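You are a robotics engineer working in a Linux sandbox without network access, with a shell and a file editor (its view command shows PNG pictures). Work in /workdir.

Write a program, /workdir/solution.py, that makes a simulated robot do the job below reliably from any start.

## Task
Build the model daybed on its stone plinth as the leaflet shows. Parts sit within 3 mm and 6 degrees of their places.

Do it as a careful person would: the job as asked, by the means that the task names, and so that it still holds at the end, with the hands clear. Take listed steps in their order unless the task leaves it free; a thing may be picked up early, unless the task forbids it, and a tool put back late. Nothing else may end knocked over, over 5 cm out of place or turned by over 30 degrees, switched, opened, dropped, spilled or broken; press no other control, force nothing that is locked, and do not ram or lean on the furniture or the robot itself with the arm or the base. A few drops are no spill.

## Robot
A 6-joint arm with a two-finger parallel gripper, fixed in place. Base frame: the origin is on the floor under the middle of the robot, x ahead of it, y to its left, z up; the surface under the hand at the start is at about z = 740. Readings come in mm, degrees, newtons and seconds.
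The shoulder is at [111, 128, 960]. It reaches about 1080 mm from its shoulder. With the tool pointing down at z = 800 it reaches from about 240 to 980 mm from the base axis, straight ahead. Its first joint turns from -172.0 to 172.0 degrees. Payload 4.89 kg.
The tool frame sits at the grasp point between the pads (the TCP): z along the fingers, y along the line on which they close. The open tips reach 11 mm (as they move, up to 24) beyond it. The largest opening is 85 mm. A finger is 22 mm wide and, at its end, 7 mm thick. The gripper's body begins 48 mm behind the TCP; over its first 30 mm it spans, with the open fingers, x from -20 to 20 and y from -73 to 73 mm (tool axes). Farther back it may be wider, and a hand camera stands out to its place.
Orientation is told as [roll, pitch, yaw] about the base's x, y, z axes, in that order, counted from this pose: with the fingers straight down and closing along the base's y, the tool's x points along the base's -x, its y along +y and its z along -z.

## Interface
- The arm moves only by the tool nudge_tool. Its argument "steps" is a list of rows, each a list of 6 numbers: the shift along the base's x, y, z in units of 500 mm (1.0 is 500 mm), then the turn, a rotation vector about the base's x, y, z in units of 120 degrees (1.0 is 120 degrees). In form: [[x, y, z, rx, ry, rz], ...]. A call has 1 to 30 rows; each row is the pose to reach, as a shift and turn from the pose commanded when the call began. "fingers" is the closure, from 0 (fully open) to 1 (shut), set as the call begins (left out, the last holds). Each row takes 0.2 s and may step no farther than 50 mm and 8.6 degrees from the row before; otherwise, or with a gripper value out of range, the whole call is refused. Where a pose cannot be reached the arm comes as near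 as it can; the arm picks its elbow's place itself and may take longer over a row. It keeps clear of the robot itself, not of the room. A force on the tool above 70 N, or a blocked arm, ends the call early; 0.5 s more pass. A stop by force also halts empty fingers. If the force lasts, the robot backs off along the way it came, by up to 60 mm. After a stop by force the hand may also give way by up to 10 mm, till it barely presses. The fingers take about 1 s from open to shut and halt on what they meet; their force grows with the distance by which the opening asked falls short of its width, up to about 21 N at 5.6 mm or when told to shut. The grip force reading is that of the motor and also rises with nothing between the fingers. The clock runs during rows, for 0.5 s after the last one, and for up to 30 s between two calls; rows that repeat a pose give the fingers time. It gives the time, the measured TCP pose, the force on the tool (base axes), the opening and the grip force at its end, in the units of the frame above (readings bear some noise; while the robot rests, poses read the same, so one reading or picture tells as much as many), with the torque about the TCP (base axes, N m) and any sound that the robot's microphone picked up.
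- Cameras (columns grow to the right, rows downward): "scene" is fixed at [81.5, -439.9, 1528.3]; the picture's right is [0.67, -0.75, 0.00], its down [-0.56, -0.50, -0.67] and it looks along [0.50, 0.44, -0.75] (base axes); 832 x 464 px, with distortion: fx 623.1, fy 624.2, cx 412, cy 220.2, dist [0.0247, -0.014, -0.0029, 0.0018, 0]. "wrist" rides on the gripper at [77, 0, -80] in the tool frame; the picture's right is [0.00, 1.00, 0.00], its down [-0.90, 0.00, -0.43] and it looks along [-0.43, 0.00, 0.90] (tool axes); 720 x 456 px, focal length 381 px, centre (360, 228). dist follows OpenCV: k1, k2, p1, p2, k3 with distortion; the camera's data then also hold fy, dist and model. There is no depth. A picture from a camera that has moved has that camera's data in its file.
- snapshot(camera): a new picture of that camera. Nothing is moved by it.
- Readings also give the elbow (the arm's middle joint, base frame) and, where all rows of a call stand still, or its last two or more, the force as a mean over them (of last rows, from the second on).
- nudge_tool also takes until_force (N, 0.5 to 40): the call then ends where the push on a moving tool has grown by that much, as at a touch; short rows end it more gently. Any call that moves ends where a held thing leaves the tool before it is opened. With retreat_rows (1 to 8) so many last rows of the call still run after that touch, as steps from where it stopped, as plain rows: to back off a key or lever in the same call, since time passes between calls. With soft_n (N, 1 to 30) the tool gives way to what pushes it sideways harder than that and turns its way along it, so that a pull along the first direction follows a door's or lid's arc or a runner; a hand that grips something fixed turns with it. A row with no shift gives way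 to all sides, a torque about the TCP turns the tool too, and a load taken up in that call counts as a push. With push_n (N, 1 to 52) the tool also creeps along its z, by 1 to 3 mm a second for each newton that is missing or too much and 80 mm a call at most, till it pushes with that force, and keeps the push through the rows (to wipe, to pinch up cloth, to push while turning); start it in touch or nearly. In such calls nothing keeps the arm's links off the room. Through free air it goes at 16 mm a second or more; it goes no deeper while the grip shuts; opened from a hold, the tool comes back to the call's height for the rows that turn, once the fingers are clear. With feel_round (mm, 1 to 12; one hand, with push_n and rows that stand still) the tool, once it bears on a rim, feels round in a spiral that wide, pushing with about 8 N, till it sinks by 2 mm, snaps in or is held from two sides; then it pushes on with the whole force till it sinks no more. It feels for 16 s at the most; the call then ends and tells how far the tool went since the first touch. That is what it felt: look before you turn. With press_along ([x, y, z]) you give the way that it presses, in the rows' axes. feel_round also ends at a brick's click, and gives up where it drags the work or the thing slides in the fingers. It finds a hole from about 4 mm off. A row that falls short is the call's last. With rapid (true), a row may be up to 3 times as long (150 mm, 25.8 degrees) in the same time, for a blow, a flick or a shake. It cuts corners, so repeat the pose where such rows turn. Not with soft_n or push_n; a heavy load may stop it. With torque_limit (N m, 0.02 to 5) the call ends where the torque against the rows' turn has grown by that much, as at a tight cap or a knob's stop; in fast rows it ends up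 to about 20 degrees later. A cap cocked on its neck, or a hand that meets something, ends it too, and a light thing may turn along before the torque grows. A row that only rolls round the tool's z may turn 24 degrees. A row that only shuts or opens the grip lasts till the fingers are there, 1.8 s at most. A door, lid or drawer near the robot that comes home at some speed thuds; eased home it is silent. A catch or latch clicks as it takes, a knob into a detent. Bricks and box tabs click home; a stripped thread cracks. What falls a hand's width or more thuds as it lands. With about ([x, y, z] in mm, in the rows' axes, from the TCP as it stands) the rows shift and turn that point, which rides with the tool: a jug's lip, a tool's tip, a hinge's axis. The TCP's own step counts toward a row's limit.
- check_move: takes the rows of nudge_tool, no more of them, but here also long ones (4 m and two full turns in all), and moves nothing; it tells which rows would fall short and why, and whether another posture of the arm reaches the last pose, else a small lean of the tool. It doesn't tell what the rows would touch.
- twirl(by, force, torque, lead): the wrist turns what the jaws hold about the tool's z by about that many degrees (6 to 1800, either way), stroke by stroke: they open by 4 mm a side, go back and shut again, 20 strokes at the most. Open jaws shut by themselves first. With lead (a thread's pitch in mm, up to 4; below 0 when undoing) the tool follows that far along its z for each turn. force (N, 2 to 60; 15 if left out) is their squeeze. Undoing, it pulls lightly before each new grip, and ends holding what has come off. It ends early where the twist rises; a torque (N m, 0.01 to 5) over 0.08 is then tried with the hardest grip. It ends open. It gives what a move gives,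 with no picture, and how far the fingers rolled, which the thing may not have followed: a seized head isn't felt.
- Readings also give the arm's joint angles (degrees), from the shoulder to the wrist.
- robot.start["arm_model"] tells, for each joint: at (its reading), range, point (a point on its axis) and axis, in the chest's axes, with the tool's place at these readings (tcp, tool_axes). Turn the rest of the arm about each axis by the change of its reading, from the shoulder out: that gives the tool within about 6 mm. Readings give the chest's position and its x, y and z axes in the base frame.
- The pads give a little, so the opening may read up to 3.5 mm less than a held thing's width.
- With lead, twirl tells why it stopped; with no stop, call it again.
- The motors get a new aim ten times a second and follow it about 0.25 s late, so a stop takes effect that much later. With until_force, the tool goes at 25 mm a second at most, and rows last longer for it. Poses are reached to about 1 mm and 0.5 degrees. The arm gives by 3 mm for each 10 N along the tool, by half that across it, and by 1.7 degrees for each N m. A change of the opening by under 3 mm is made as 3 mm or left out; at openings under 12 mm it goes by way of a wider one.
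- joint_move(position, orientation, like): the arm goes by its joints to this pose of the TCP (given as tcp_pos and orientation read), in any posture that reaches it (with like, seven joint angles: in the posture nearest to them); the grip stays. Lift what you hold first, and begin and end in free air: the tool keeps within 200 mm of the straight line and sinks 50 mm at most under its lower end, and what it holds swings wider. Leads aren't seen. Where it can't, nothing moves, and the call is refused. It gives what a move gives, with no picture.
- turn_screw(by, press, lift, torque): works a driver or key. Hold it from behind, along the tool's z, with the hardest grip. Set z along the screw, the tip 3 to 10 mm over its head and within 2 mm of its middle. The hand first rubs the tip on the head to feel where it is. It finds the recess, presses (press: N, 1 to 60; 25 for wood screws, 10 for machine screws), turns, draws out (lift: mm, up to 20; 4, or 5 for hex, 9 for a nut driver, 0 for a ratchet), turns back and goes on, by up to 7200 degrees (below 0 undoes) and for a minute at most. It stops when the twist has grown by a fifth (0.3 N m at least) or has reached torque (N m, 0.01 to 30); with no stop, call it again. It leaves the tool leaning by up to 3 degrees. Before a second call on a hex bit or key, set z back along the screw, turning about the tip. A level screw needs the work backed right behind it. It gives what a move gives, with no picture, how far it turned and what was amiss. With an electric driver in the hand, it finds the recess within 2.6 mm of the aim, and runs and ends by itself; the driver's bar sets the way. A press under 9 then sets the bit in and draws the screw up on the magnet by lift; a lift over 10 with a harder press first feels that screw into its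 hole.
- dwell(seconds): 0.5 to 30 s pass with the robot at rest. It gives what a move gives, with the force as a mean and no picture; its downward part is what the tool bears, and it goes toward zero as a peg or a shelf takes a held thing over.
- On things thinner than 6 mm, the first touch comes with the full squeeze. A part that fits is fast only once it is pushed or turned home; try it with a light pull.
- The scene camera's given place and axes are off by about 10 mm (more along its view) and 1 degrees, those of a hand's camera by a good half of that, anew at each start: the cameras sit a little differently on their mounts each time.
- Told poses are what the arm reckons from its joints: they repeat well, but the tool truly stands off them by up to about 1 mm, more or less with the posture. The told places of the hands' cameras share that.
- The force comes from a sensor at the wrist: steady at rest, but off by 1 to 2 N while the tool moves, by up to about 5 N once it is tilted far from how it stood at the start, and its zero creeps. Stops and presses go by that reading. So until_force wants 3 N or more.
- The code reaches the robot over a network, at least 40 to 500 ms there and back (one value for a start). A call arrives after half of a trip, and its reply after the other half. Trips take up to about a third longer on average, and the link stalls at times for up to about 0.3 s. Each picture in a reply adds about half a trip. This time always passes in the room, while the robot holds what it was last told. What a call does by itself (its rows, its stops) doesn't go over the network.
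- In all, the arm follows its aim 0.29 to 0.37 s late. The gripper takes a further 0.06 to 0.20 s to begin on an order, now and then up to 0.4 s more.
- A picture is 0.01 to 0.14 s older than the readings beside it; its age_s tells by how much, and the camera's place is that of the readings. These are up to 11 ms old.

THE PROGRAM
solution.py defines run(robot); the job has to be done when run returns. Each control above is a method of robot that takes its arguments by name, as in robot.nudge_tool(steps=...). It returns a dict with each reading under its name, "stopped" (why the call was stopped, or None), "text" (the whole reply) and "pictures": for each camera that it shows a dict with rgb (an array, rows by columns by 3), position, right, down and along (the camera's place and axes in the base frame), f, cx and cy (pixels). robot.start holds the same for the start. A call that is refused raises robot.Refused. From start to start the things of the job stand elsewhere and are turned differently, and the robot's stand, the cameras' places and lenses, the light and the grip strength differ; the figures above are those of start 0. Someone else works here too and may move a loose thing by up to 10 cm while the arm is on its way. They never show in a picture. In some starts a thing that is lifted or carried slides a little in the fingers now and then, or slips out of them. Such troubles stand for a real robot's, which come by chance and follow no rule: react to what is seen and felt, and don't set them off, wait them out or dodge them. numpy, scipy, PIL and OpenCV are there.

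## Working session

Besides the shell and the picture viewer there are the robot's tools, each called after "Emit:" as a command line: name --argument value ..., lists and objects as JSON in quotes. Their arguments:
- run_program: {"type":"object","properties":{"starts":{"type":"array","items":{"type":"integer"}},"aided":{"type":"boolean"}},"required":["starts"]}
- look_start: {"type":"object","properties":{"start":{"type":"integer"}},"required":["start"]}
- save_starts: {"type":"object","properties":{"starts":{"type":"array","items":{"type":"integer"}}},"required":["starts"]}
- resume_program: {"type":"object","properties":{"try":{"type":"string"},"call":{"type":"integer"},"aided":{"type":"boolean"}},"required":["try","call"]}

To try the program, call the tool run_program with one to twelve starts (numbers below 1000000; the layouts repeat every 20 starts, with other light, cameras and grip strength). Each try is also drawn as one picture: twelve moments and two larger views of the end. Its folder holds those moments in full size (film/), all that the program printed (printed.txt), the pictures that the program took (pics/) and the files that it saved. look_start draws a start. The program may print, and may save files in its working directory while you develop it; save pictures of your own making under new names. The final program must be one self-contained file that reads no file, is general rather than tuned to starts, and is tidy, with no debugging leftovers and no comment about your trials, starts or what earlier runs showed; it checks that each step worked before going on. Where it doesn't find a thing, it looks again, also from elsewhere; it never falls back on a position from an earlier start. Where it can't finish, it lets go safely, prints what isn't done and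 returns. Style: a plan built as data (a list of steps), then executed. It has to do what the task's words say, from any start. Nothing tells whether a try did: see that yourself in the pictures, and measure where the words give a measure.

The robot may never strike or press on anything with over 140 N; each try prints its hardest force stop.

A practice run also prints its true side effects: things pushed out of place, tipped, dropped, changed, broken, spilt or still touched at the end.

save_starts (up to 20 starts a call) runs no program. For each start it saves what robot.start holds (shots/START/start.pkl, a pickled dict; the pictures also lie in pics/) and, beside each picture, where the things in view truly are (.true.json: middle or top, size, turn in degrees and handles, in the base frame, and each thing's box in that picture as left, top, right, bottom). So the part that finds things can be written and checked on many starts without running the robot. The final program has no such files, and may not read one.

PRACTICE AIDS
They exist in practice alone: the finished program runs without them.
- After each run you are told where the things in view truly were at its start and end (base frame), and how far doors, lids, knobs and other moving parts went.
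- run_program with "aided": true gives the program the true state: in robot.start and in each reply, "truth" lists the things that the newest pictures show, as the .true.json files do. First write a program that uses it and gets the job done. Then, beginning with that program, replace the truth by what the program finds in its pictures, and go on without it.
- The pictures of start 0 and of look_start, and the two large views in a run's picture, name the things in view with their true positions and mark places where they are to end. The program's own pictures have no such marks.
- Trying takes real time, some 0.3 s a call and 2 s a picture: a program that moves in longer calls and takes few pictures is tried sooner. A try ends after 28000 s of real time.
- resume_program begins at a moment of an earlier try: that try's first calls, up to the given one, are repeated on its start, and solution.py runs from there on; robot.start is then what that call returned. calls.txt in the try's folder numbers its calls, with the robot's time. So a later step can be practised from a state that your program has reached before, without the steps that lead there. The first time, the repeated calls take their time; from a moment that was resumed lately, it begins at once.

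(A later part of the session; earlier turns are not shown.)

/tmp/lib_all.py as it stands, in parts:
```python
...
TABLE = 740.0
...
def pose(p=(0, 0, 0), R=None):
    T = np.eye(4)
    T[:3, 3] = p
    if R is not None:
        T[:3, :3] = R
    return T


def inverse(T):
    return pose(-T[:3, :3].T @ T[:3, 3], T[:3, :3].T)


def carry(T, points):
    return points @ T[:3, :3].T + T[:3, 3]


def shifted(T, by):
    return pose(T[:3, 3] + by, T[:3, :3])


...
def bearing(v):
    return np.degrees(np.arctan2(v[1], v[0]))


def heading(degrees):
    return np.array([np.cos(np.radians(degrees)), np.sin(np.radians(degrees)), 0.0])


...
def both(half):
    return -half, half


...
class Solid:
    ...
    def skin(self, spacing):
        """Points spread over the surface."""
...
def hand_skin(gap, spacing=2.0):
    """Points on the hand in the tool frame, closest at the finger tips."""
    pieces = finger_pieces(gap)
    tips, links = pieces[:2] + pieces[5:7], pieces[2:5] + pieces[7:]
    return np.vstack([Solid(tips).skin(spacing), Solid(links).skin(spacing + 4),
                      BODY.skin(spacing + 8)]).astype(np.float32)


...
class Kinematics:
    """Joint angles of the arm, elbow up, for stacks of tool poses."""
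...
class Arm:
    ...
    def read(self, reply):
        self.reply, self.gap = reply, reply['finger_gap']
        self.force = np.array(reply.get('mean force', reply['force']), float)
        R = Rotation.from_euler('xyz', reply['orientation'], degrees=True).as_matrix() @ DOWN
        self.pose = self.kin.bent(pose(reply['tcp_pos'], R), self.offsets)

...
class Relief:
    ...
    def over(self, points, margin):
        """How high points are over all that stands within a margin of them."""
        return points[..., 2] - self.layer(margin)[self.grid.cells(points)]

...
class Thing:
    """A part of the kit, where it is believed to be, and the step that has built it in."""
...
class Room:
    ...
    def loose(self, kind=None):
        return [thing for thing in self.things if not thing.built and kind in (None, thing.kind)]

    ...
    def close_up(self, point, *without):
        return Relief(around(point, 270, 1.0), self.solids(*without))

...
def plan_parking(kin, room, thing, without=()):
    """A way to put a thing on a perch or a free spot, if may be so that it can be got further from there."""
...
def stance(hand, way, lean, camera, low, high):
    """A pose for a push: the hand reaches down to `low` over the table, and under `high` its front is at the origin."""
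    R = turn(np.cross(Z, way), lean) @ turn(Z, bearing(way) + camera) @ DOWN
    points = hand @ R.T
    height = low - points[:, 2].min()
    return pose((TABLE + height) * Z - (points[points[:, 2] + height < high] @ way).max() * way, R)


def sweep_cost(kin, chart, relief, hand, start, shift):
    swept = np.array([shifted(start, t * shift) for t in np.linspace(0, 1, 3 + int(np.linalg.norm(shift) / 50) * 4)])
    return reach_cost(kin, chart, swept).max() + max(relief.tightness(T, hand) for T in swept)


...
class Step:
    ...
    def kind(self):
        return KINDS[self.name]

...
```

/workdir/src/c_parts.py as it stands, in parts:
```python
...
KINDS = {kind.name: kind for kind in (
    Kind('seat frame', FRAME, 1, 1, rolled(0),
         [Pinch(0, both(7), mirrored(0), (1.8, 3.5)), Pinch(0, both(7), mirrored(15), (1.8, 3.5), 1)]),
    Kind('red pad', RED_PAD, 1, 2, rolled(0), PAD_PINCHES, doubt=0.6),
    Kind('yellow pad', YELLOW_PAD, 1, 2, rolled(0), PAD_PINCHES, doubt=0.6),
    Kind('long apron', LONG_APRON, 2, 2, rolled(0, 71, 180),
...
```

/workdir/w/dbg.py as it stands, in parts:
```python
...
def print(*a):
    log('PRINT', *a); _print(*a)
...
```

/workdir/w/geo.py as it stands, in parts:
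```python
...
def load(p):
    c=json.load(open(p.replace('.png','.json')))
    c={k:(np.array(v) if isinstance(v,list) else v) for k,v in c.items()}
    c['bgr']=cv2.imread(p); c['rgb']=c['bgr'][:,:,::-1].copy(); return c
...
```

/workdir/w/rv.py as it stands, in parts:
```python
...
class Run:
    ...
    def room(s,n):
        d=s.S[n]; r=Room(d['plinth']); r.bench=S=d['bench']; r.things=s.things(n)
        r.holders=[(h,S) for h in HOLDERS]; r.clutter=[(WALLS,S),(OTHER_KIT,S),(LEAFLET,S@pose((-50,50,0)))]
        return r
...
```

```bash
cd /workdir && cat src/l_job.py src/j_eyes.py
```

```text
class Builder:
    """Works through the plan, and deals with what goes wrong."""

    def __init__(self, robot):
        self.arm = Arm(robot)
        self.eyes = Eyes(self.arm)
        self.hands, self.room = Hands(self.eyes), self.eyes.room
        self.cleared, self.retaken, self.shoved = set(), Counter(), []

    def persist(self, act, *arguments):
        """Repeats an act till it says that it is done."""
        trouble = None
        for _ in range(TRIES):
            try:
                if trouble:
                    self.recover(trouble)
                trouble = None
                if act(*arguments) is not False:
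                    return
            except (Trouble, self.arm.robot.Refused, ValueError, LookupError) as caught:
                print('Trying again:', caught)
                if not isinstance(caught, Trouble): log('  !CRASH', __import__('traceback').format_exc())  #DBG
                trouble = caught
        raise Trouble(trouble or 'a part cannot be brought into a good position')

    def recover(self, trouble):
        held = self.hands.move
        self.put_back()
        if held:
            self.eyes.look_again(held.thing.middle)
        if isinstance(trouble, Moved):
            if trouble.point is None:
                self.eyes.find_model()
            else:
                self.eyes.look_again(trouble.point, trouble.suspect)

    def put_back(self):
        hands = self.hands
        if hands.move:
            hands.rise(30)
            hands.set_down(hands.source @ hands.hold, hands.move.take_gap)

    def mount(self, step):
        """One go at a step. False if it only made ready for the next go."""
        room, kin = self.room, self.arm.kin
        if not room.open_steps([step]):
            return True
        self.eyes.hunt(step.kind)
        goals, move = step.kind.twins(room.seat_of(step)), None
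        inside = [thing for thing in room.loose() if near_by(step.kind.solid, goals[0], [thing.placed], 1)]
        for thing in inside:
            if thing.kind is step.kind and (room.in_place(step, thing.pose) or room.engaged(step, thing.pose)):
                thing.pose, thing.built = step.kind.nearest(goals[0], thing.pose), step
                self.hands.make_sure(thing)
                return True
        if len(inside) > sum(thing.kind is step.kind for thing in inside[:1]) and self.park(self.parkings(inside)):
            return False
        things = room.loose(step.kind)
        things = [thing for thing in things if thing in inside] or list(filter(room.on_plinth, things)) or things
        if not things:
            raise Trouble(f'no {step.name} is to be seen')
        if not step.depth and room.in_place(step, things[0].pose, 6):
            goals = [shifted(goal, (goal - things[0].pose)[:3, 3] * (0.5, 0.5, 0)) for goal in goals]
        for thing in things:
            move = plan_move(kin, room, thing, goals, step.drops, limit=move.cost if move else np.inf) or move
        log('STEP', step.name, step.place, move and describe(move))  #DBG
        if (move is None or move.cost > 1.5 + 0.4 * move.drop) and self.shove_clear(step, things, goals, move):
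            return False
        if move is None:
            if not self.park(self.remedies(step, things, goals)) and not self.push_out(things):
                raise Moved(f'there is no way to take the {step.name}', things[0].middle)
            return False
        self.hands.take(move)
        if not self.taken_well(step, move):
            return False
        self.hands.put_in(step)
        self.inspect(move.thing)
        return bool(move.thing.built)

    def taken_well(self, step, move):
        """Checks a hold by the opening and by the picture. A doubtful one is given up, but not for ever."""
        excess, earlier = self.arm.gap - move.grip.width, self.retaken[step]
        if step.kind.solid is BOLSTER and excess < -0.55 and earlier < 4:
            self.retaken[step] += 1
            self.roll_over(move.thing)
            return False
        if not step.kind.soft and (excess > 0.35 and earlier < 3 or self.hands.clearness < 0.4 and not earlier):
            self.retaken[step] += 1
            raise Trouble(f'the {step.name} does not sit in the fingers as it should')
        return True

    def roll_over(self, thing):
        """Rolls a bolster off its side, on which it looks as ever but is narrower; else it gives it more room."""
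        self.put_back()
        middle = pose(thing.kind.solid.middle)
        for T in (thing.pose @ middle @ pose(R=turn(X, 90)) @ inverse(middle), thing.pose):
            thing.pose = T
            if self.park(self.parkings([thing])):
                break

    def shove_clear(self, step, things, goals, move):
        """Pushes a part into the clear, if it can then be taken much better; from one spot twice at most."""
        room, kin = self.room, self.arm.kin
        for thing in [move.thing] if move else things:
            earlier = sum(np.linalg.norm(spot - thing.middle) < 8 for spot in self.shoved)
            shove = earlier < 2 and plan_shove(kin, room, thing)
            if shove and plan_move(kin, room, Thing(thing.kind, shifted(thing.pose, shove[1])), goals, step.drops,
                                   [thing], move.cost - 1 if move else np.inf):
                log('  shove')  #DBG
                self.shoved.append(thing.middle)
                self.hands.shove(thing, *shove)
                return True
        return False

    def push_out(self, things):
        """Pushes one of some things that can't be taken at all to where it can. False if there is no way."""
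        for thing in things:
            if push := plan_push(self.arm.kin, self.room, thing):
                log('  push', push[1])  #DBG
                self.hands.shove(thing, *push)
                return True
        return False

    def parkings(self, things):
        """Moves that put one of some things aside, the better first."""
        for planner in (plan_parking, plan_rescue):
            moves = [planner(self.arm.kin, self.room, thing) for thing in things]
            yield from sorted(filter(None, moves), key=lambda move: move.cost)

    def remedies(self, step, things, goals):
        """Moves that might help a step on: one of its own parts laid better, or another put out of the way."""
        room, kin, later = self.room, self.arm.kin, PLAN[PLAN.index(step) + 1:]
        places = [thing.placed for thing in things] + [(step.kind.solid, goals[0])]
        others = [other for other in room.things if other not in things and other.built in (None, *later)
                  and near_by(*other.placed, places, 70)]
        ideal = [Thing(step.kind, T) for T in room.free_places(things[0], np.eye(3), 2)[::5]]
        if any(plan_move(kin, room, thing, goals, step.drops, things) for thing in ideal):
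            yield from self.parkings(things)
        yield from self.parkings([other for other in others
                                  if any(plan_move(kin, room, thing, goals, step.drops, [other]) for thing in things)])
        yield from self.parkings([other for other in others if any(
            plan_parking(kin, room, thing, [other]) and not plan_parking(kin, room, thing) for thing in things)])
        for other in sorted(others, key=lambda other: -later.index(other.built) if other.built else -len(later)):
            if (step, other) not in self.cleared:
                self.cleared.add((step, other))
                yield from self.parkings([other])

    def park(self, moves):
        """Does the first of some moves that put a thing aside. False if there is none."""
        move = next(moves, None)
        if move:
            log('  park', move.thing.kind.name, describe(move))  #DBG
            self.hands.take(move)
            self.hands.set_down(shifted(move.goal, move.drop * Z), move.leave_gap)
            self.eyes.look_again(move.thing.middle)
        return bool(move)

    def inspect(self, thing):
        """Checks that a part that was let go lies in its place; in doubt it is looked at from all sides."""
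        room, group, views = self.room, alone(thing.kind.solid), [self.arm.look()]
        self.eyes.sight_model(views)
        others = near_by(*thing.placed, room.solids(thing))
        T, score = refit(group, [thing.pose], views, SEATED, others)
        log('    inspect', step_between(thing.pose, T) * (1, 1, 1, 57, 57, 57), likeness(group, thing.pose, views, others), score)  #DBG
        if score < (FAINT if thing.kind.rail else LIKELY) or not room.in_place(thing.built, T):
            self.eyes.look_again(thing.middle, thing)
        elif score > SURE:
            room.reseat(thing, T)

    def advance(self):
        """Does the first step that is open; with none left, looks the model over. True if all is well."""
        steps = self.room.open_steps(PLAN)
        if steps:
            self.persist(self.mount, steps[0])
            return False
        self.persist(self.eyes.look_again, self.room.plinth[:3, 3])
        return not self.room.open_steps(PLAN)

    def build(self):
        try:
            for act in (self.eyes.find_plinth, self.eyes.find_bench, self.eyes.survey):
                self.persist(act)
            if not any(self.advance() for _ in range(len(PLAN) + TRIES)):
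                raise Trouble('parts keep leaving their places')
        except Trouble as trouble:
            self.give_up(trouble)
        self.hands.rise(HOVER)

    def give_up(self, trouble):
        """Lets go safely and tells what is left to do."""
        try:
            self.put_back()
        except (Trouble, self.arm.robot.Refused):
            if self.hands.move:
                self.hands.sink()
                self.hands.let_go(self.hands.move.take_gap)
        print(f'Giving up: {trouble}. Not put in:', ', '.join(step.name for step in self.room.open_steps(PLAN)))


def run(robot):
    Builder(robot).build()
# ---------------------------------------------------------------- doing the job

TRIES = 16
MISFIT = 0.6  # px by which the views of a calibration may disagree
UNSEEN = Solid([box((-300, 1300), (-1200, 900), (TABLE, TABLE + 70), colour=PLAIN)]), np.eye(4)


class Moved(Trouble):
    """Something near a point, perhaps a built part that is now suspect, is not where it was believed to be."""

    def __init__(self, text, point, suspect=None):
        super().__init__(text)
        self.point, self.suspect = point, suspect


class Eyes:
    """Takes the hand to where it can see, and keeps the room up to date."""

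    def __init__(self, arm):
        self.arm, self.room, self.surveys = arm, Room(None), 0
        self.directions, self.hunches, self.doubted = itertools.cycle(CLOSE_LOOKS), [], []
        self.gauge_views, self.misfit, self.faintest = [], MISFIT, 0.2
        self.room.clutter = [UNSEEN]

    def travel(self, goal, opening=None, load=None):
        """Goes over to a pose. The load is a held thing and its pose in the tool frame."""
        if not self.try_travel(goal, opening, load):
            raise Trouble('there is no clear way')

    def try_travel(self, goal, opening, load=None):
        """Where there is no direct way, the hand first draws back into the open and sets its fingers there."""
        ahead = bearing((goal if self.room.plinth is None else self.room.plinth)[:3, 3])
        hub = upright(520 * heading(ahead) + (TABLE + 280) * Z, ahead)
        if self.take_route(goal, hub, opening, load):
            return True
        log('  !withdraw', self.arm.aim[:3, 3], goal[:3, 3])  #DBG
        self.take_route(hub, hub, None, load, anyhow=True)
        self.arm.follow([self.arm.aim] * 5, opening)
        return self.take_route(goal, hub, opening, load)

    def take_route(self, goal, hub, opening, load, anyhow=False):
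        arm, room = self.arm, self.room
        body = [hand_skin(round(gap), 6.0) for gap in (arm.gap, arm.gap if opening is None else opening)]
        if load:
            body.append(carry(load[1], load[0].kind.solid.skin(6.0)))
        chart, body = room.chart(*(load or ())[:1]), np.vstack(body).astype(np.float32)
        path = route(arm, chart, goal, body, hub, anyhow)
        if path is None:
            return False
        if not arm.follow(path + [goal], opening):
            log('  !travel', step_between(goal, arm.pose), arm.force, arm.reply['text'][:300])  #DBG
            raise Trouble('the arm was stopped on its way')
        arm.aim = arm.pose
        return True

    def look_at(self, point, distance, azimuth, elevation):
        """A view of a point, from about that direction; None if the hand can't get there."""
        arm, chart = self.arm, self.room.chart()
        outward = bearing(point)
        for farther, lower, swing in itertools.product((0, 50, 110), (0, 8, 16, 26), (0, 0.5, 1)):
            T = aimed(point, distance + farther, azimuth + swing * wrapped(outward - azimuth), elevation - lower)
            if (arm.kin.reaches(T[None], chart)[0] and chart.headroom([T], hand_skin(85, 6.0), 16)[0] > 16
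                    and self.try_travel(T, 85)):
                return arm.look()
        return None

    def look_round(self, point, distance, directions):
        views = [self.look_at(point, distance, bearing(point) + turned, elevation) for turned, elevation in directions]
        return [view for view in views if view]

    def spot_plinth_from(self, lookouts):
        """The plinth's rough pose, from the first of some lookouts that shows it whole."""
        for point in lookouts:
            for distance in (450, 380, 420):
                view = self.look_at(point, distance, bearing(point), 82)
                plinth, whole = spot_plinth(view) if view else (None, False)
                if plinth is None:
                    break
                point = plinth[:3, 3]
                if whole and distance != 450:
                    return plinth, view
        raise Trouble('the plinth is not to be seen')

    def find_plinth(self):
        """Finds the plinth where the scene camera is aimed, and calibrates the hand camera on it."""
        scene = self.arm.robot.start['pictures']['scene']
        aim = scene['position'] + scene['along'] * (TABLE - scene['position'][2]) / scene['along'][2]
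        aim = aim - 80 * heading(bearing(aim))
        plinth, view = self.spot_plinth_from([turn(Z, swing) @ aim for swing in (0, -20, 10, -40)])
        top = plinth[:3, 3] + 16 * Z
        views = [view] + [self.look_at(top, distance, bearing(top) + turned, elevation)
                          for turned, elevation, distance in CALIBRATION]
        views = [view for view in views if view]
        if not self.gauge(views, plinth, (20, 14, 10, 8, 4, 3, 2, 2, 2)):
            raise Trouble('the pictures of the plinth disagree')
        self.room.plinth, self.gauge_views = by_veins(self.room.plinth, views), views

    def gauge(self, views, plinth, reaches):
        """Calibrates on the plinth. If the views disagree, nothing changes but that a little more may pass next."""
        before = self.arm.camera.seat, self.arm.offsets
        plinth, misfit = calibrate(self.arm, views, plinth, reaches)
        log('plinth', plinth[:3, 3], bearing(plinth[:3, 0]), 'misfit', misfit, 'seat', step_between(np.eye(4), self.arm.camera.seat) * (1, 1, 1, 57, 57, 57), 'offsets', np.degrees(self.arm.offsets))  #DBG
        if misfit < self.misfit:
            self.room.plinth = levelled(plinth)
            return True
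        self.arm.correct(*before, views)
        self.misfit *= 1.1
        return False

    def find_bench(self):
        """Finds the bench's holders by the rails that stand in them."""
        room, views = self.room, []
        centre = room.plinth[:3, 3]
        for swings, ahead in (((-40, 0, 30), 230), ((-75, -20, 15), 160)):
            for swing in swings:
                azimuth = bearing(centre) + swing
                views.append(self.look_at(centre + ahead * heading(azimuth), 400, azimuth, 64))
            views = [view for view in views if view]
            room.bench = locate_bench(views, centre)
            if room.bench is not None:
                break
        else:
            raise Trouble('the holders are not to be seen')
        self.gauge_views = self.gauge_views + views
        room.holders = [(solid, room.bench) for solid in HOLDERS]
        room.clutter = [UNSEEN, (WALLS, room.bench), (OTHER_KIT, room.bench), (LEAFLET, room.bench @ pose((0, 40, 0)))]

    def survey(self):
        """Looks over the whole bench for the loose parts, each time from other angles.

        The first time, its far views refine the calibration: they tell the camera's roll from the plinth's turn.
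        """
        room = self.room
        turned, lower = ((0, 0), (35, 12), (-35, 12))[self.surveys % 3]
        self.surveys += 1
        azimuth = bearing(room.bench[:3, 1]) + turned
        views = [self.look_at(carry(room.bench, np.array([x, y, 0])), 380, azimuth, elevation - lower)
                 for x, y, elevation in SURVEY]
        views = [view for view in views if view]
        if self.gauge_views:
            self.gauge(self.gauge_views + views, room.plinth, FINE)
            self.gauge_views = []
        group = [(solid, np.eye(4)) for solid in HOLDERS]
        room.bench = fit(group, room.bench, views, SLIDING, FINE)
        room.holders = [(solid, room.bench) for solid in HOLDERS]
        leaflets = find_leaflets(views, room.bench) or [c for c in room.clutter if c[0] is LEAFLET]
        room.clutter = [(WALLS, room.bench), (OTHER_KIT, room.bench), *leaflets]
        corners = carry(room.bench, BENCH)
        self.take_stock(views, Grid(corners.min(0), corners.max(0), 3.0))

    def look_again(self, point, suspect=None):
        """Looks closely round a point where things may not be as believed."""
        room = self.room
        point = np.array([*point[:2], min(around(point, 20, 4.0).relief(room.solids()).mean() + 10, TABLE + 80)])
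        views, built = self.look_round(point, 300, next(self.directions)), []
        if np.linalg.norm(point - room.plinth[:3, 3]) < 170:
            self.sight_model(views)
            built = [thing for thing in room.things if thing.built and (thing is suspect or not thing.built.depth)]
        self.take_stock(views, around(point, 210, 3.0), built, suspect)

    def hunt(self, kind):
        """Looks farther afield while a part of a kind is missing. In the end a faint trace on the model will do."""
        room, self.hunches = self.room, []
        if room.missing(kind):
            self.look_again(room.plinth[:3, 3])
        if room.missing(kind):
            self.survey()
        hunches = [hunch for hunch in self.hunches if hunch[0].kind is kind]
        if room.missing(kind) and hunches:
            room.things.append(max(hunches, key=rating)[0])

    def check(self, thing, views, tolerance):
        """Corrects by some views what is believed of a thing. It takes good grounds to count a built one as loose.

        A loose one that fits but poorly is put in doubt, to be searched for anew.
        """
        room, kind = self.room, thing.kind
        solids = near_by(*thing.placed, room.solids(thing))
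        T, score = pin_down(kind, kind.flips(thing.pose), views, solids, thorough=not thing.built)
        log('  check', kind.name, thing.middle, step_between(thing.pose, T) * (1, 1, 1, 57, 57, 57), score)  #DBG
        if thing.built:
            seat = kind.nearest(room.seat_of(thing.built), thing.pose)
            seated = likeness(alone(kind.solid), seat, best_views(kind.solid, seat, views), solids)
            log('    seated', seated, step_between(seat, T) * (1, 1, 1, 57, 57, 57))  #DBG
            if room.in_place(thing.built, T, tolerance) and score > FAINT:
                room.reseat(thing, T if score > SURE else thing.pose)
                return
            if seated > max(score - 0.12, FAINT) or (score > FAINT and room.engaged(thing.built, T)):
                return
            thing.built = None
        thing.pose = room.settled(kind, T)
        if score < room.least_likeness(thing):
            room.things.remove(thing)
        elif score < clear_likeness(kind) and not room.on_plinth(thing):
            room.things.remove(thing)
            self.doubted.append((thing, score))

    def take_stock(self, views, grid, built=(), suspect=None):
        """Checks the loose things in a patch against views, then some built ones, and looks for missing ones."""
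        room = self.room
        points = grid.points(*np.indices(grid.shape))
        for things in (room.loose(), built):
            count, self.doubted = len(room.things), []
            for thing in things:
                inside = ((thing.middle > points[0, 0]) & (thing.middle < points[-1, -1]))[:2].all()
                if inside and len(best_views(*thing.placed, views)) >= 3:
                    self.check(thing, views, 2.0 if thing is suspect else 2.8)
            if things is not built or len(room.things) < count:
                self.find_missing(views, grid)
        log('  missing', [kind.name for kind in KINDS.values() if room.missing(kind)])  #DBG

    def find_missing(self, views, grid):
        """Searches a patch of the table by colour, and then the model by edges."""
        room = self.room
        hull = Hull(views, [thing.placed for thing in room.things] + [(OTHER_KIT, room.bench)])
        allowed = grid.relief(room.clutter) < TABLE + 5
        for kind in filter(room.missing, KINDS.values()):
            rivals = [(thing.pose, score) for thing, score in self.doubted if thing.kind is kind]
            for T, score in search(kind, room.missing(kind), hull, grid, allowed, room.solids(), rivals):
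                room.things.append(Thing(kind, room.settled(kind, T)))
                hull.explain(kind.solid, T)
                log('  found', kind.name, room.things[-1].middle, round(bearing(T[:3, 0])), 'tilt', round(slope(T[:3, 2])), score)  #DBG
        views = best_views(PLINTH, room.plinth, views, 4)
        for kind in filter(room.missing, KINDS.values()) if len(views) > 2 else ():
            known = [(PLINTH, room.plinth)] + [thing.placed for thing in room.things if room.on_plinth(thing)]
            T, score = comb(kind, views, known, room.plinth)
            log('  combed', kind.name, carry(T, kind.solid.middle), round(bearing(T[:3, 0])), 'tilt', round(slope(T[:3, 2])), score)  #DBG
            if score > TRACED:
                room.things.append(Thing(kind, T))
            elif score > HINTED:
                self.hunches.append((Thing(kind, T), score))

    def sight_model(self, views, held=None, reaches=()):
        """Brings the plinth, with all that is built on it, to where the views show it."""
        room = self.room
        firm = [thing for thing in room.things if thing.built and thing.built.firm]
        group = alone(PLINTH) + [(thing.kind.solid, inverse(room.plinth) @ thing.pose) for thing in firm]
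        others = near_by(PLINTH, room.plinth, [t.placed for t in room.things if t not in firm and t is not held], 70)
        others += [held.placed] if held else []
        T, score = refit(group, [fit(group, room.plinth, views, SLIDING, reaches, others)], views, SLIDING, others)
        log('    model', step_between(room.plinth, T)[:3], apart(room.plinth, T)[1], score)  #DBG
        if score < (self.faintest if max(apart(room.plinth, T)) < 2.5 else 0.3):
            return False
        room.move_model(T)
        return True

    def find_model(self):
        """Finds the plinth anew, after it seemed to have moved. If it has not, fainter views of it will do."""
        room = self.room
        centre = room.plinth[:3, 3]
        views = self.look_round(centre, 380, ((-40, 80), (40, 80)))
        if not self.sight_model(views):
            plinth, _ = self.spot_plinth_from([centre, turn(Z, -15) @ centre])
            room.move_model(min((plinth, plinth @ pose(R=turn(Z, 180))), key=lambda T: apart(T, room.plinth)[1]))
            views = self.look_round(plinth[:3, 3], 300, ((-40, 80), (40, 80)))
            if not self.sight_model(views, reaches=(20, 14, 10)):
                raise Trouble('the plinth is not to be seen')
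        elif np.linalg.norm(room.plinth[:3, 3] - centre) < 2:
            self.faintest /= 2
```

```bash
cd /workdir && cat w/mc.py && cat src/b_solid.py && sed -n 1,210p src/c_parts.py
```

```text
# mc.py seed minutes [kinds]: drops with perfect eyes and hands through the real Builder.mount
import sys; A=sys.argv[1:]; sys.argv=sys.argv[:1]
exec(open('/workdir/w/rv.py').read().split("if __name__")[0])
exec("def settle"+open('/workdir/w/t18.py').read().split("def settle")[1].split("def scene")[0])
from types import SimpleNamespace as NS
log=lambda *a:None; describe=lambda m:''
_print=print
def rooms():
    out={}
    for d in sorted(glob.glob('/workdir/runs/*/state.pkl')):
        name=d.split('/')[-2]
        if int(name[:3])<20 or os.path.getsize(d)<200000: continue
        R=Run(name); ns=[n for n in R.S if len(R.S[n]['things'])==len(PLAN) and R.S[n]['bench'] is not None and all(b is None for _,_,b in R.S[n]['things'])]
        if ns: out[int(name.split('start')[1])%20]=(R,ns[0])
    return out
class MH:
    def __init__(s,b,rng): s.b,s.rng,s.move,s.trace,s.clearness=b,rng,None,[],1
    def take(s,m): s.m=m; m.thing.built=None
    def put_in(s,step): s.m.thing.pose,s.m.thing.built=s.m.goal,step; s.trace.append('M%.0f'%s.m.cost)
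    def shove(s,th,a,way,o,d): th.pose=shifted(th.pose,way); s.trace.append('drag' if d else 'shove')
    def make_sure(s,t): pass
    def set_down(s,goal,gap):
        m,room=s.m,s.b.room; th=m.thing; k=th.kind; th.pose=m.goal; tag='e' if m.grip.edgy else 'p'
        for T,rest in (room.bench@np.array(p) for p in k.perches):
            if np.allclose(T,m.goal): th.pose=rest; tag='L'; break
        else:
            if k.name=='long apron' and abs(slope(m.goal[:3,2])-119)<3: th.pose=resting(k.solid,turn(Z,bearing(m.goal[:3,0]))@turn(X,71*np.sign(m.goal[2,1])),th.middle)
            elif m.grip.edgy or not any(np.allclose(m.goal[2,:3],R[2],atol=1e-3) for R in k.parks): th.pose=settle(k,room.close_up(th.middle,th),th.middle,m.goal[:3,:3],s.rng)
        s.trace.append(f'{tag}:{k.name.split()[0][:5]}{slope(th.pose[:3,2]):.0f}')
def case(RS,seed,names):
    rng=np.random.default_rng(seed); L=list(RS)[rng.integers(len(RS))]; R,n=RS[L]; room=R.room(n)
    room.clutter[2]=(LEAFLET,room.bench@pose((0,40,0)))
    tr=truth_of(L)[0]
    if abs(wrapped(bearing(room.plinth[:3,0])-tr['yaw']))>90: room.plinth=room.plinth@pose(R=turn(Z,180))
    kin=Kinematics(pickle.load(open(f'/workdir/shots/{L}/start.pkl','rb')))
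    steps=[s for s in PLAN if not names or s.name in names]; step=steps[rng.integers(len(steps))]; k=step.kind
    for s in PLAN[:PLAN.index(step)]:
        ts=room.loose(s.kind); t=ts[rng.integers(len(ts))]; t.pose,t.built=room.plinth@s.seat,s
    ts=room.loose(k); th=ts[rng.integers(len(ts))]; mode=rng.choice(['lift','lift','way','way','model'])
    goal=(room.plinth@step.seat)[:3,3]
    if mode=='lift': p=th.middle+rng.normal(size=3)*18; yaw=bearing(th.pose[:3,0])+rng.normal()*12
    elif mode=='way': t=rng.uniform(0.1,0.9); p=th.middle*(1-t)+t*goal+rng.normal(size=3)*25; yaw=rng.uniform(0,360)
    else: p=goal+rng.normal(size=3)*20; yaw=bearing((room.plinth@step.seat)[:3,0])+rng.normal()*20
    sd=80 if k.rail or 'apron' in k.name or k.name in('leg','low table') else 12
    Rr=turn(Z,yaw)@turn(Y if k.name=='leg' else X,rng.normal()*sd)
    th.pose=settle(k,room.close_up(p,th),p,Rr,rng)
    b=Builder.__new__(Builder); b.room,b.cleared,b.shoved,b.retaken=room,set(),[],Counter(); b.arm=NS(kin=kin,robot=NS(Refused=KeyboardInterrupt))
    b.eyes=NS(hunt=lambda k:None,look_again=lambda *a:None); b.hands=MH(b,rng); b.inspect=lambda t:None; b.taken_well=lambda *a:True
    return L,mode,step,th,b
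if __name__=='__main__':
    RS=rooms(); t00=time.time(); seed=int(A[0])
    while time.time()-t00<60*float(A[1]):
        seed+=1; L,mode,step,th,b=case(RS,seed,A[2:]); room=b.room; P=th.pose; t0=time.time(); ok=False
        F=room.plinth if room.on_plinth(th) else room.bench; loc=inverse(F)@P; where='plinth' if F is room.plinth else 'bench'
        try:
            for i in range(14):
                todo=[s for s in room.open_steps(PLAN) if s.kind is step.kind]
                if not todo: ok=True; break
                b.mount(todo[0])
        except Trouble as e: b.hands.trace.append('TROUBLE')
        print('ok  ' if ok else 'FAIL',seed,'L',L,step.name,mode,where,carry(loc,th.kind.solid.middle).round(),'yaw',round(bearing(loc[:3,0])),'up',P[2,:3].round(1),' '.join(b.hands.trace),'%.0fs'%(time.time()-t0),flush=True)
# ---------------------------------------------------------------- solids

WOOD, CLOTH, YELLOW, STONE, PLAIN = range(5)


class Piece:
    """A convex piece of a solid. On a rounded one only the outline counts as an edge."""

    def __init__(self, corners, colour=WOOD, rounded=False):
        corners = np.array(corners, float)
        hull = ConvexHull(corners)
        _, first, face = np.unique(np.round(hull.equations, 4) + 0.0, axis=0, return_index=True,
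                                   return_inverse=True)
        face = face.ravel()
        self.normals, self.offsets = hull.equations[first, :3], -hull.equations[first, 3]
        self.corners, self.colour = corners[hull.vertices], colour
        self.triangles = corners[hull.simplices]
        self.edges = []
        for i, (triangle, neighbours) in enumerate(zip(hull.simplices, hull.neighbors)):
            for k, j in enumerate(neighbours):
                if i < j and face[i] != face[j]:
                    bend = self.normals[face[i]] @ self.normals[face[j]]
                    self.edges.append((*corners[np.delete(triangle, k)], rounded and bend > 0.5))


def box(x, y, z, **more):
    return Piece(list(itertools.product(x, y, z)), **more)


def both(half):
    return -half, half


def stack(*levels, **more):
    """The hull of flat outlines, each given with its height."""
    return Piece([(x, y, z) for outline, z in levels for x, y in outline], **more)


def oblong(hx, hy, x=0.0, y=0.0):
    return [(x - hx, y - hy), (x + hx, y - hy), (x + hx, y + hy), (x - hx, y + hy)]


def circle(radius, x=0.0, y=0.0, sides=12):
    return [(x, y) + radius * heading(a)[:2] for a in (np.arange(sides) + 0.5) * 360 / sides]


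def soft_oblong(hx, hy, radius, sides=3):
    return [np.array([sx * (hx - radius), sy * (hy - radius)]) + radius * heading(a)[:2] * (sx, sy)
            for sx in (-1, 1) for sy in (-1, 1) for a in np.linspace(0, 90, sides + 1)]


def rim(outline, z):
    return np.array([(x, y, z) for x, y in outline])


def along(a, b, spacing):
    n = max(1, int(round(np.linalg.norm(b - a) / spacing)))
    return a + (b - a) * ((np.arange(n) + 0.5) / n)[:, None]


class Solid:
    """A union of convex pieces, with the rims of its holes. Edges under `sunk` are not looked for."""

    def __init__(self, pieces, rims=(), spacing=2.0, sunk=-1.0):
        self.pieces, self.rims, self.spacing, self.sunk = pieces, rims, spacing, sunk
        self.normals = np.vstack([p.normals for p in pieces]).astype(np.float32)
        self.offsets = np.concatenate([p.offsets for p in pieces]).astype(np.float32)
        self.starts = np.cumsum([0] + [len(p.offsets) for p in pieces[:-1]])
        self.colours = np.array([p.colour for p in pieces])
        self.corners = np.vstack([p.corners for p in pieces])
        self.low, self.high = self.corners.min(0), self.corners.max(0)
        self.middle = (self.low + self.high) / 2
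        self.radius = np.linalg.norm(self.corners - self.middle, axis=1).max()
        self.lengthwise = np.eye(3)[np.argmax(self.high - self.low)]
        self.made = {}

    def distance(self, points):
        """Signed distance from the solid; short of the true one off its corners."""
        heights = self.normals @ points.T.astype(np.float32) - self.offsets[:, None]
        ends = [*self.starts[1:], len(heights)]
        return np.min([heights[a:b].max(0) for a, b in zip(self.starts, ends)], axis=0)

    def hits(self, points, eye, through=False):
        """For each piece and point: does the piece lie between the point and the eye?"""
        height = self.normals @ points.T.astype(np.float32)
        room = self.offsets[:, None] - (0.0 if through else 0.08) - height
        rate = (self.normals @ eye.astype(np.float32))[:, None] - height
        t = room / np.where(np.abs(rate) < 1e-6, 1e-6, rate)
        inward = rate < -1e-6
        entry, leave = np.where(inward, t, -np.inf), np.where(inward, np.inf, t)
        ends = [*self.starts[1:], len(t)]
        entry = np.array([entry[a:b].max(0) for a, b in zip(self.starts, ends)])
        leave = np.array([leave[a:b].min(0) for a, b in zip(self.starts, ends)])
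        return (entry < leave) & (entry < 1) & (through | (leave > 0.002))

    def edge_samples(self):
        """Points on the true edges, their directions, and which are rounded or rims."""
        if 'edges' not in self.made:
            rows = [(p, unit(b - a), soft, False) for piece in self.pieces
                    for a, b, soft in piece.edges for p in along(a, b, self.spacing) if p[2] > self.sunk]
            points, tangents = (np.array([r[i] for r in rows]) for i in (0, 1))
            u = unit(np.cross(tangents, (0.31, 0.57, 0.76)))
            v = np.cross(tangents, u)
            ring = [self.distance(points + 0.3 * (np.cos(a) * u + np.sin(a) * v)) < 0
                    for a in np.arange(72) * np.pi / 36 + 0.013]
            filled = np.sum(ring, axis=0)
            _, first = np.unique(np.round(points / (0.6 * self.spacing)), axis=0, return_index=True)
            rows = [rows[i] for i in sorted(first) if filled[i] < 66 and abs(filled[i] - 36) > 1]
            rows += [(p, unit(b - a), False, True) for loop in self.rims
                     for a, b in zip(loop, np.roll(loop, 1, axis=0))
                     for p in along(a, b, min(self.spacing, 1.5))]
            self.made['edges'] = tuple(np.array(column) for column in zip(*rows))
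        return self.made['edges']

    def skin(self, spacing):
        """Points spread over the surface."""
        if spacing not in self.made:
            points = []
            for piece in self.pieces:
                for a, b, c in piece.triangles:
                    longest = max(np.linalg.norm(e) for e in (b - a, c - a, c - b))
                    n = int(2 * longest / spacing) + 1
                    i, j = np.nonzero(np.add.outer(np.arange(n + 1), np.arange(n + 1)) <= n)
                    points.append(a + np.outer(i / n, b - a) + np.outer(j / n, c - a))
            points = np.vstack(points)
            points = points[self.distance(points) > -0.5]
            points = points[np.argsort(-np.linalg.norm(points - self.middle, axis=1))]
            _, first = np.unique(np.floor(points / spacing + 0.37), axis=0, return_index=True)
            self.made[spacing] = points[first]
        return self.made[spacing]


def resting(solid, R, place, z=TABLE):
    """The pose of a solid so turned, with its middle over a place and its lowest point at a height."""
    corners = solid.corners @ R.T
    middle = (corners.min(0) + corners.max(0)) / 2
    return pose((place[0] - middle[0], place[1] - middle[1], z - corners[:, 2].min()), R)


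# ---------------------------------------------------------------- the kit

PIN_X, PIN_Y, BAR_X = 104.0, 45.0, 62.0
PINS = [(x, y) for x in both(PIN_X) for y in both(PIN_Y)]


def tenon(hx, hy, x=0.0):
    return stack((oblong(hx - 1, hy - 1, x), 0), (oblong(hx, hy, x), 1.5), (oblong(hx, hy, x), 10))


def valance(half, arcs, top):
    """The scalloped board under an apron."""
    span = 2 * half / arcs
    pieces = [box(both(half), both(3), (3.6, top))]
    for x in np.linspace(-half, half, arcs + 1):
        ends = [(np.clip(x + dx, -half, half), z) for dx, z in ((0, 0), (-0.3 * span, 3.6), (0.3 * span, 3.6))]
        pieces.append(Piece([(px, y, z) for px, z in ends for y in both(3)]))
    return pieces


def padded(hx, hy, height, colour, x=0.0, bevel=1.2):
    def outline(inset):
        return [p + (x, 0) for p in soft_oblong(hx - inset, hy - inset, 1.5, 1)]
    return stack((outline(bevel), 0), (outline(0), bevel), (outline(0), height - bevel),
                 (outline(bevel), height), colour=colour, rounded=True)


PLINTH = Solid([box(both(130), both(70), (0, 16), colour=STONE)],
               [rim(oblong(5.5, 5.5, x, y), 16) for x, y in PINS], spacing=3.0, sunk=15)
PLINTH_SPACE = Solid([box(both(130), both(70), (0, 200), colour=PLAIN)])
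LEG = Solid([tenon(5, 5),
             stack((oblong(9, 9), 10), (oblong(9, 9), 14), (oblong(7, 7), 17)),
             stack((oblong(7, 7), 17), (oblong(9, 9), 27), (oblong(9, 9), 40)),
             stack((circle(3.05), 40), (circle(3.05), 58), (circle(1.5), 61), rounded=True)], spacing=1.0)
SHORT_APRON = Solid([box(both(54), both(9), (12, 17)), box(both(35.5), both(9), (17, 22)),
                     *valance(35, 3, 12)],
                    [rim(circle(3.6, x), z) for x in both(PIN_Y) for z in (12, 17)], spacing=1.5)
LONG_APRON = Solid([box(both(113), both(9), (17, 22)), *valance(94, 5, 17)],
                   [rim(circle(3.6, x), z) for x in both(PIN_X) for z in (17, 22)])
FRAME = Solid([box(both(115), (s * 38, s * 56), (0, 12)) for s in (-1, 1)]
              + [box((s * 97, s * 115), both(38), (0, 12)) for s in (-1, 1)]
              + [box((x - 7, x + 7), both(38), (0, 8)) for x in (-BAR_X, 0, BAR_X)],
              [rim(circle(3.6, x, y), 12) for x, y in PINS]
              + [rim(oblong(12.5, 3, x, 47), 12) for x in both(55)]
              + [rim(oblong(3, 20.5, x, -5), 12) for x in both(106)], spacing=3.0)
RED_PAD, YELLOW_PAD = (Solid([padded(96.5, 18.5, 12, colour)], spacing=3.0) for colour in (CLOTH, YELLOW))
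BOLSTER = Solid([stack(*[(outline, z) for z in (0, 14.5)], colour=colour, rounded=True) for outline, colour in (
    (oblong(19.6, 7.6), CLOTH),
    *(([(s * x, y) for x, y in soft_oblong(34.5, 7.6, 3, 2) if x > 0] + [(s * 19.6, y) for y in both(7.6)], YELLOW)
      for s in (-1, 1)))],
    [rim([(x, y) for y in both(7)], 14.5) for x in both(19.6)], spacing=1.5)
CUSHION = Solid([stack(*[(soft_oblong(half, half, 8.2), z) for half, z in ((16, 0), (17.7, 5.5), (16.8, 11.2))],
                       colour=YELLOW, rounded=True)], spacing=1.5)
LOW_TABLE = Solid([box(both(35), both(23), (20, 24)), box(both(33), both(21), (14, 20))]
                  + [stack((oblong(3, 3, x, y), 0), (oblong(3, 3, x, y), 14))
                     for x in both(30) for y in both(18)], spacing=1.5)
BACKREST = Solid([box(both(110), both(4), (10, 39)), box(both(52), both(4), (39, 45)),
                  tenon(12, 2.5, -55), tenon(12, 2.5, 55)])
ARMREST = Solid([box(both(47), both(4), (10, 27)), box((-20, 47), both(4), (27, 36)), tenon(20, 2.5)],
                spacing=1.5)


# The bench: fixed holders, told from the middle of the backrest's one, with y toward the leaflet.
HOLDERS = [Solid([box(both(85), both(12), (0, 12), colour=PLAIN)], sunk=11),
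           Solid([box(both(114), (-120, -40), (0, 3), colour=PLAIN)]
                 + [box((s * 100, s * 114), (-120, -40), (0, 22), colour=PLAIN) for s in (-1, 1)], sunk=11),
           Solid([box((170, 279), (-55, 25), (0, 3), colour=PLAIN)]
                 + [box((x, x + 14), (-55, 25), (0, 22), colour=PLAIN) for x in (170, 265)], sunk=11),
           Solid([box((169, 201), (-302, -118), (0, 12), colour=PLAIN)],
                 [rim(oblong(5.75, 5.75, 185, y), 12) for y in (-282, -234, -186, -138)], sunk=11),
           Solid([box((236, 308), (-284, -216), (0, 12), colour=PLAIN)], sunk=11)]
# How parts stand in their holders, and the racks' outer top edges, with x pointing away from the rack.
RACKED = {'backrest': [pose((0, 0, 2))], 'armrest': [pose((x, -250, 2), turn(Z, 90)) for x in (249, 295)],
          'long apron': [pose((0, y, 5)) for y in (-55, -105)]}
LEDGES = [pose((x, y, 22), turn(Z, yaw))
          for x, y, yaw in ((-114, -80, 180), (114, -80, 0), (170, -15, 180), (279, -15, 0))]
# The parts of another kit stand to the right: a rack of posts, a roof and a base.
OTHER_KIT = Solid([box((450, 590), (-314, -234), (0, 12), colour=PLAIN),
                   box((461, 579), (-307, -241), (0, 160), colour=PLAIN),
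                   stack(*[([(520, -92) + radius * heading(a)[:2] for a in range(0, 360, 60)], z)
                           for radius, z in ((98, 0), (98, 14), (12, 70))], colour=PLAIN),
                   box((615, 860), (-340, -100), (0, 60), colour=PLAIN)])
WALLS = Solid([box((-700, -467), (-1200, 500), (0, 1500), colour=PLAIN),
               box((-700, 1500), (255, 500), (0, 1500), colour=PLAIN)])
BENCH = rim([(-455, -600), (600, -600), (600, 240), (-455, 240)], 0)
# A leaflet leans on its stand; it is told from the middle of its lower edge.
LEAFLET = Solid([stack((oblong(214, 104, 0, 98), 0), (oblong(214, 28, 0, 174), 268), colour=PLAIN)])


@dataclass(eq=False)
class Pinch:
    """A way to hold a part: the axis closed along, where the faces lie on it, and where the tips may
    be on the other two. These axes may be turned about x by a `roll`. A `rough` pinch only serves to
    set the part down better."""
    axis: int
    faces: tuple
    spots: tuple
    heights: tuple
    cost: float = 0.0
    rough: bool = False
    roll: float = 0.0


@dataclass(eq=False)
class Kind:
    """A kind of part: how many there are, its turns that look alike, and how it may lie and be held.

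    The rounder its edges, the greater the `doubt` in what a picture shows of it between the fingers;
    a `rail` shows only its edge there, and a `soft` part has no sharp outline at all. What can't be
    stood up in one go has `perches`: pairs of poses on the bench. Let go in the first, it tips into
    the second, in which it can be taken properly. `parks` are the ways to leave it on the bare table,
    the best first.
    """
    name: str
    solid: Solid
    count: int
    alike: int
    rests: list
    pinches: list
    doubt: float = 0.02
    rail: bool = False
    soft: bool = False
    perches: list = ()
    parks: list = (np.eye(3),)

    def flips(self, T):
        """A pose, and the one end for end if that is easily taken for it."""
        return [T, T @ pose(R=turn(Z, 180))] if self.alike == 1 else [T]

    def twins(self, T):
        return [T @ pose(R=turn(Z, 360 * i / self.alike)) for i in range(self.alike)]

    def nearest(self, T, other):
        """That twin of a pose which is turned most like another pose."""
        return min(self.twins(T), key=lambda twin: apart(twin, other)[1])


def rolled(*angles, about=X):
    return [turn(about, angle) for angle in angles]


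def mirrored(*values):
    return sorted({s * value for value in values for s in (-1, 1)})


def propped(first, last, *places):
    """Perches of a rail that lies aslant on a ledge, its foot outward.

    Given are its slope and the height at which it touches the ledge, when let go and when it has slid to rest.
    """
    flat = np.array([-Y, Z, -X]).T
    return [[ledge @ pose(R=turn(Y, angle)) @ pose(4 * Z, flat @ turn(Z, face)) @ pose((-x, 0, -z))
             for angle, z in (first, last)] for ledge in LEDGES for face in (0, 180) for x in places]


def teetering(apron, rolls, *places):
    """Perches of an apron that lies across its rack, rolled on to one edge of its top board."""
    top = Solid(apron.pieces[:1])
    return [[resting(top, turn(Z, yaw) @ R, place, 22) for R in rolled(roll, 0)]
            for roll in rolls for yaw in (0, 180) for place in places]


PAD_PINCHES = [Pinch(1, both(18.5), mirrored(30), (2, 5.5, 7.5)),
               Pinch(1, both(18.5), mirrored(0, 50, 70), (5.5, 7.5), 1)]
KINDS = {kind.name: kind for kind in (
    Kind('seat frame', FRAME, 1, 1, rolled(0),
         [Pinch(0, both(7), mirrored(0), (1.8, 3.5)), Pinch(0, both(7), mirrored(15), (1.8, 3.5), 1)]),
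    Kind('red pad', RED_PAD, 1, 2, rolled(0), PAD_PINCHES, doubt=0.6),
    Kind('yellow pad', YELLOW_PAD, 1, 2, rolled(0), PAD_PINCHES, doubt=0.6),
    Kind('long apron', LONG_APRON, 2, 2, rolled(0, 71, 180),
         [Pinch(1, both(9), mirrored(40), (11, 15)), Pinch(1, both(9), mirrored(0, 20, 60, 75), (11, 15), 1),
          Pinch(1, both(9), mirrored(0, 40, 75), (20,), 1, rough=True),
          Pinch(1, both(3), mirrored(19, 56), (8, 11), 0.5, rough=True),
          *(Pinch(2, (-0.4, 23.2), mirrored(19, 56), (-1.2 * s,), 1, rough=True, roll=19 * s) for s in (-1, 1))],
         perches=teetering(LONG_APRON, both(50), (0, -80)), parks=rolled(71, 119)),
    Kind('backrest', BACKREST, 1, 2, rolled(0, 90, 40),
         [Pinch(1, both(4), mirrored(45), (24, 29)), Pinch(1, both(4), mirrored(0, 60), (24, 29), 1),
          Pinch(2, (10, 45), mirrored(0, 25), mirrored(1, 2.5), rough=True),
          Pinch(2, (10, 39), mirrored(82, 100), mirrored(1, 2.5), 1, rough=True)],
         rail=True, perches=propped((30, 30), (37, 40), -20, 20), parks=rolled(90)),
    Kind('low table', LOW_TABLE, 1, 2, rolled(0, 90, 180),
         [Pinch(1, both(23), mirrored(0, 15), (12, 16)), Pinch(0, both(35), mirrored(0, 10), (12, 16), 0.2),
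          Pinch(0, both(35), range(-18, 19, 6), (12, 16, 20), 1, rough=True),
          Pinch(0, both(33), range(-18, 19, 6), (8, 11, 14, 17), 1, rough=True)],
         parks=rolled(0, 90, 180)),
    Kind('short apron', SHORT_APRON, 2, 2, rolled(0, 63, 90, 180),
         [Pinch(1, both(9), mirrored(0, 10, 22), (9, 12, 15)),
          Pinch(0, both(35.25), range(-14, 15, 2), range(-6, 34, 2), 1, rough=True)],
         perches=teetering(SHORT_APRON, mirrored(0, 30, 50), (224.5, -15)), parks=rolled(0, 90, 180)),
    Kind('armrest', ARMREST, 2, 1, rolled(0, 90, -90, 40, -40),
         [Pinch(1, both(4), (0, 10, 20, 33), (16, 24, 30)), Pinch(1, both(4), (0, 10, 20, 33), (28,), 1),
          Pinch(1, both(4), (-35, -20), (16, 20), 0.5),
          Pinch(2, (10, 36), (33, 37), mirrored(1, 2.5), rough=True),
          Pinch(2, (10, 27), (-33, -37), mirrored(1, 2.5), 0.5, rough=True),
          Pinch(0, (-20, 47), range(-8, 9, 2), range(30, 45, 2), 1, rough=True)],
         rail=True, perches=propped((30, 27), (50, 30.5), -23), parks=rolled(90, -90)),
    Kind('bolster', BOLSTER, 2, 2, rolled(0),
         [Pinch(1, both(8), mirrored(0, 12, 24), (3, 6)), Pinch(0, both(35), mirrored(0), (3, 6), 0.5, rough=True),
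          Pinch(1, both(8), mirrored(0, 12, 24, 36), (6, 9, 11), 1, rough=True),
          Pinch(0, both(35), mirrored(0, 6), (6, 9, 11), 1, rough=True)],
         soft=True),
    Kind('cushion', CUSHION, 2, 4, rolled(0),
         [Pinch(axis, both(17.85), mirrored(0, 5), (3, 5)) for axis in (0, 1)]
         + [Pinch(axis, both(17.85), mirrored(0, 5, 10), (5, 7, 8.5, 10), 1, rough=True) for axis in (0, 1)],
         soft=True),
    Kind('leg', LEG, 4, 4, rolled(0, 55, 90, about=Y),
         [Pinch(axis, both(9), mirrored(0, 4, 8), (19, 24, 29, 33)) for axis in (0, 1)],
         parks=rolled(0, 90, about=Y)))}
```

```bash
cd /workdir && cat > w/t82.py <<'E'
import sys; sys.argv=sys.argv[:1]
exec(open('/workdir/w/mc.py').read().split("if __name__=='__main__':\n    RS")[0])
R=Run('071_start238'); room=R.room(198); kin=Kinematics(pickle.load(open('/workdir/shots/18/start.pkl','rb')))
thing=room.loose(KINDS['backrest'])[0]
loc=inverse(room.bench)@thing.pose
print('bench local',carry(loc,thing.kind.solid.middle).round(1),loc[:3,:3].round(2), 'plinth',(inverse(room.bench)@room.plinth)[:3,3])
print([ (t.kind.name, carry(inverse(room.bench),t.middle).round()) for t in room.loose()])
solid, relief, chart = thing.kind.solid, room.close_up(thing.middle, thing), room.chart(thing)
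hand, body = hand_skin(10), carry(thing.pose, solid.skin(2.0))
low, high = body[:, 2].min() - TABLE, body[:, 2].max() - TABLE
print(low,high)
for length, way in itertools.product((30, 60, 90,120,160), both(heading(bearing(thing.pose[:3, :3] @ solid.lengthwise)))):
    rear, front = (body[body @ end > (body @ end).max() - 3] for end in (-way, way))
    starts = [shifted(stance(hand, way, lean, camera, low + 2.5, high), rear.mean(0) * (1, 1, 0) - 4 * way)
              for lean in mirrored(0, 20, 40) for camera in (0, 180)]
    costs = [sweep_cost(kin, chart, relief, hand, start, (length + 3) * way) for start in starts]
    free = relief.over(front + np.arange(3, length + 6, 3)[:, None, None] * way, 0).min()
    there = Thing(thing.kind, shifted(thing.pose, length * way))
    t=time.time();p=plan_parking(kin, room, there, [thing])
    print(length,(room.bench[:3,:3].T@way).round(1),np.round(costs,1),free,p and p.cost,time.time()-t)
E
python3 w/t82.py
```

```text
bench local [ 144.9 -106.2    3.6] [[-0.03  0.   -1.  ]
 [-1.   -0.    0.03]
 [-0.    1.    0.  ]] plinth [ -38.93 -317.8    -0.37]
[('armrest', array([ 295., -249.,   20.])), ('armrest', array([ 249., -250.,   20.])), ('backrest', array([ 145., -106.,    4.]))]
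0.0 8.00108157581758
30 [0. 1. 0.] [2.1 2.4 0.7 1.  0.  0.3 0.7 1.1 2.1 2.9] 0.0010626576761296747 None 5.762930393218994
30 [-0. -1. -0.] [inf inf inf inf inf 0.8 1.5 1.1 2.9 2.5] 0.0 None 3.2609410285949707
60 [0. 1. 0.] [2.1 2.4 0.7 1.  0.  0.3 0.7 1.1 2.7 3.5] -41.65815914674317 None 2.3640799522399902
60 [-0. -1. -0.] [inf inf inf inf inf 0.8 1.5 1.1 2.9 2.5] 0.0 None 2.5111207962036133
90 [0. 1. 0.] [2.1 2.4 0.7 1.  0.  0.3 0.7 1.1 inf inf] -95.26460445924317 None 2.0116591453552246
90 [-0. -1. -0.] [inf inf inf inf inf 0.8 1.5 1.1 2.9 2.5] 0.0 None 2.38482928276062
120 [0. 1. 0.] [2.1 2.4 0.7 1.  0.  0.3 0.7 1.1 inf inf] -147.62367428346192 None 2.1707406044006348
120 [-0. -1. -0.] [inf inf inf inf inf 0.8 1.5 1.1 2.9 2.5] 0.0 3.6216745147854414 2.3153998851776123
160 [0. 1. 0.] [2.1 2.4 0.7 1.1 0.  0.3 1.5 1.9 inf inf] -222.42292965455567 None 2.7571327686309814
160 [-0. -1. -0.] [inf inf inf inf inf 0.8 1.5 1.1 2.9 2.5] 0.0 3.5054936465926483 2.0058348178863525
```

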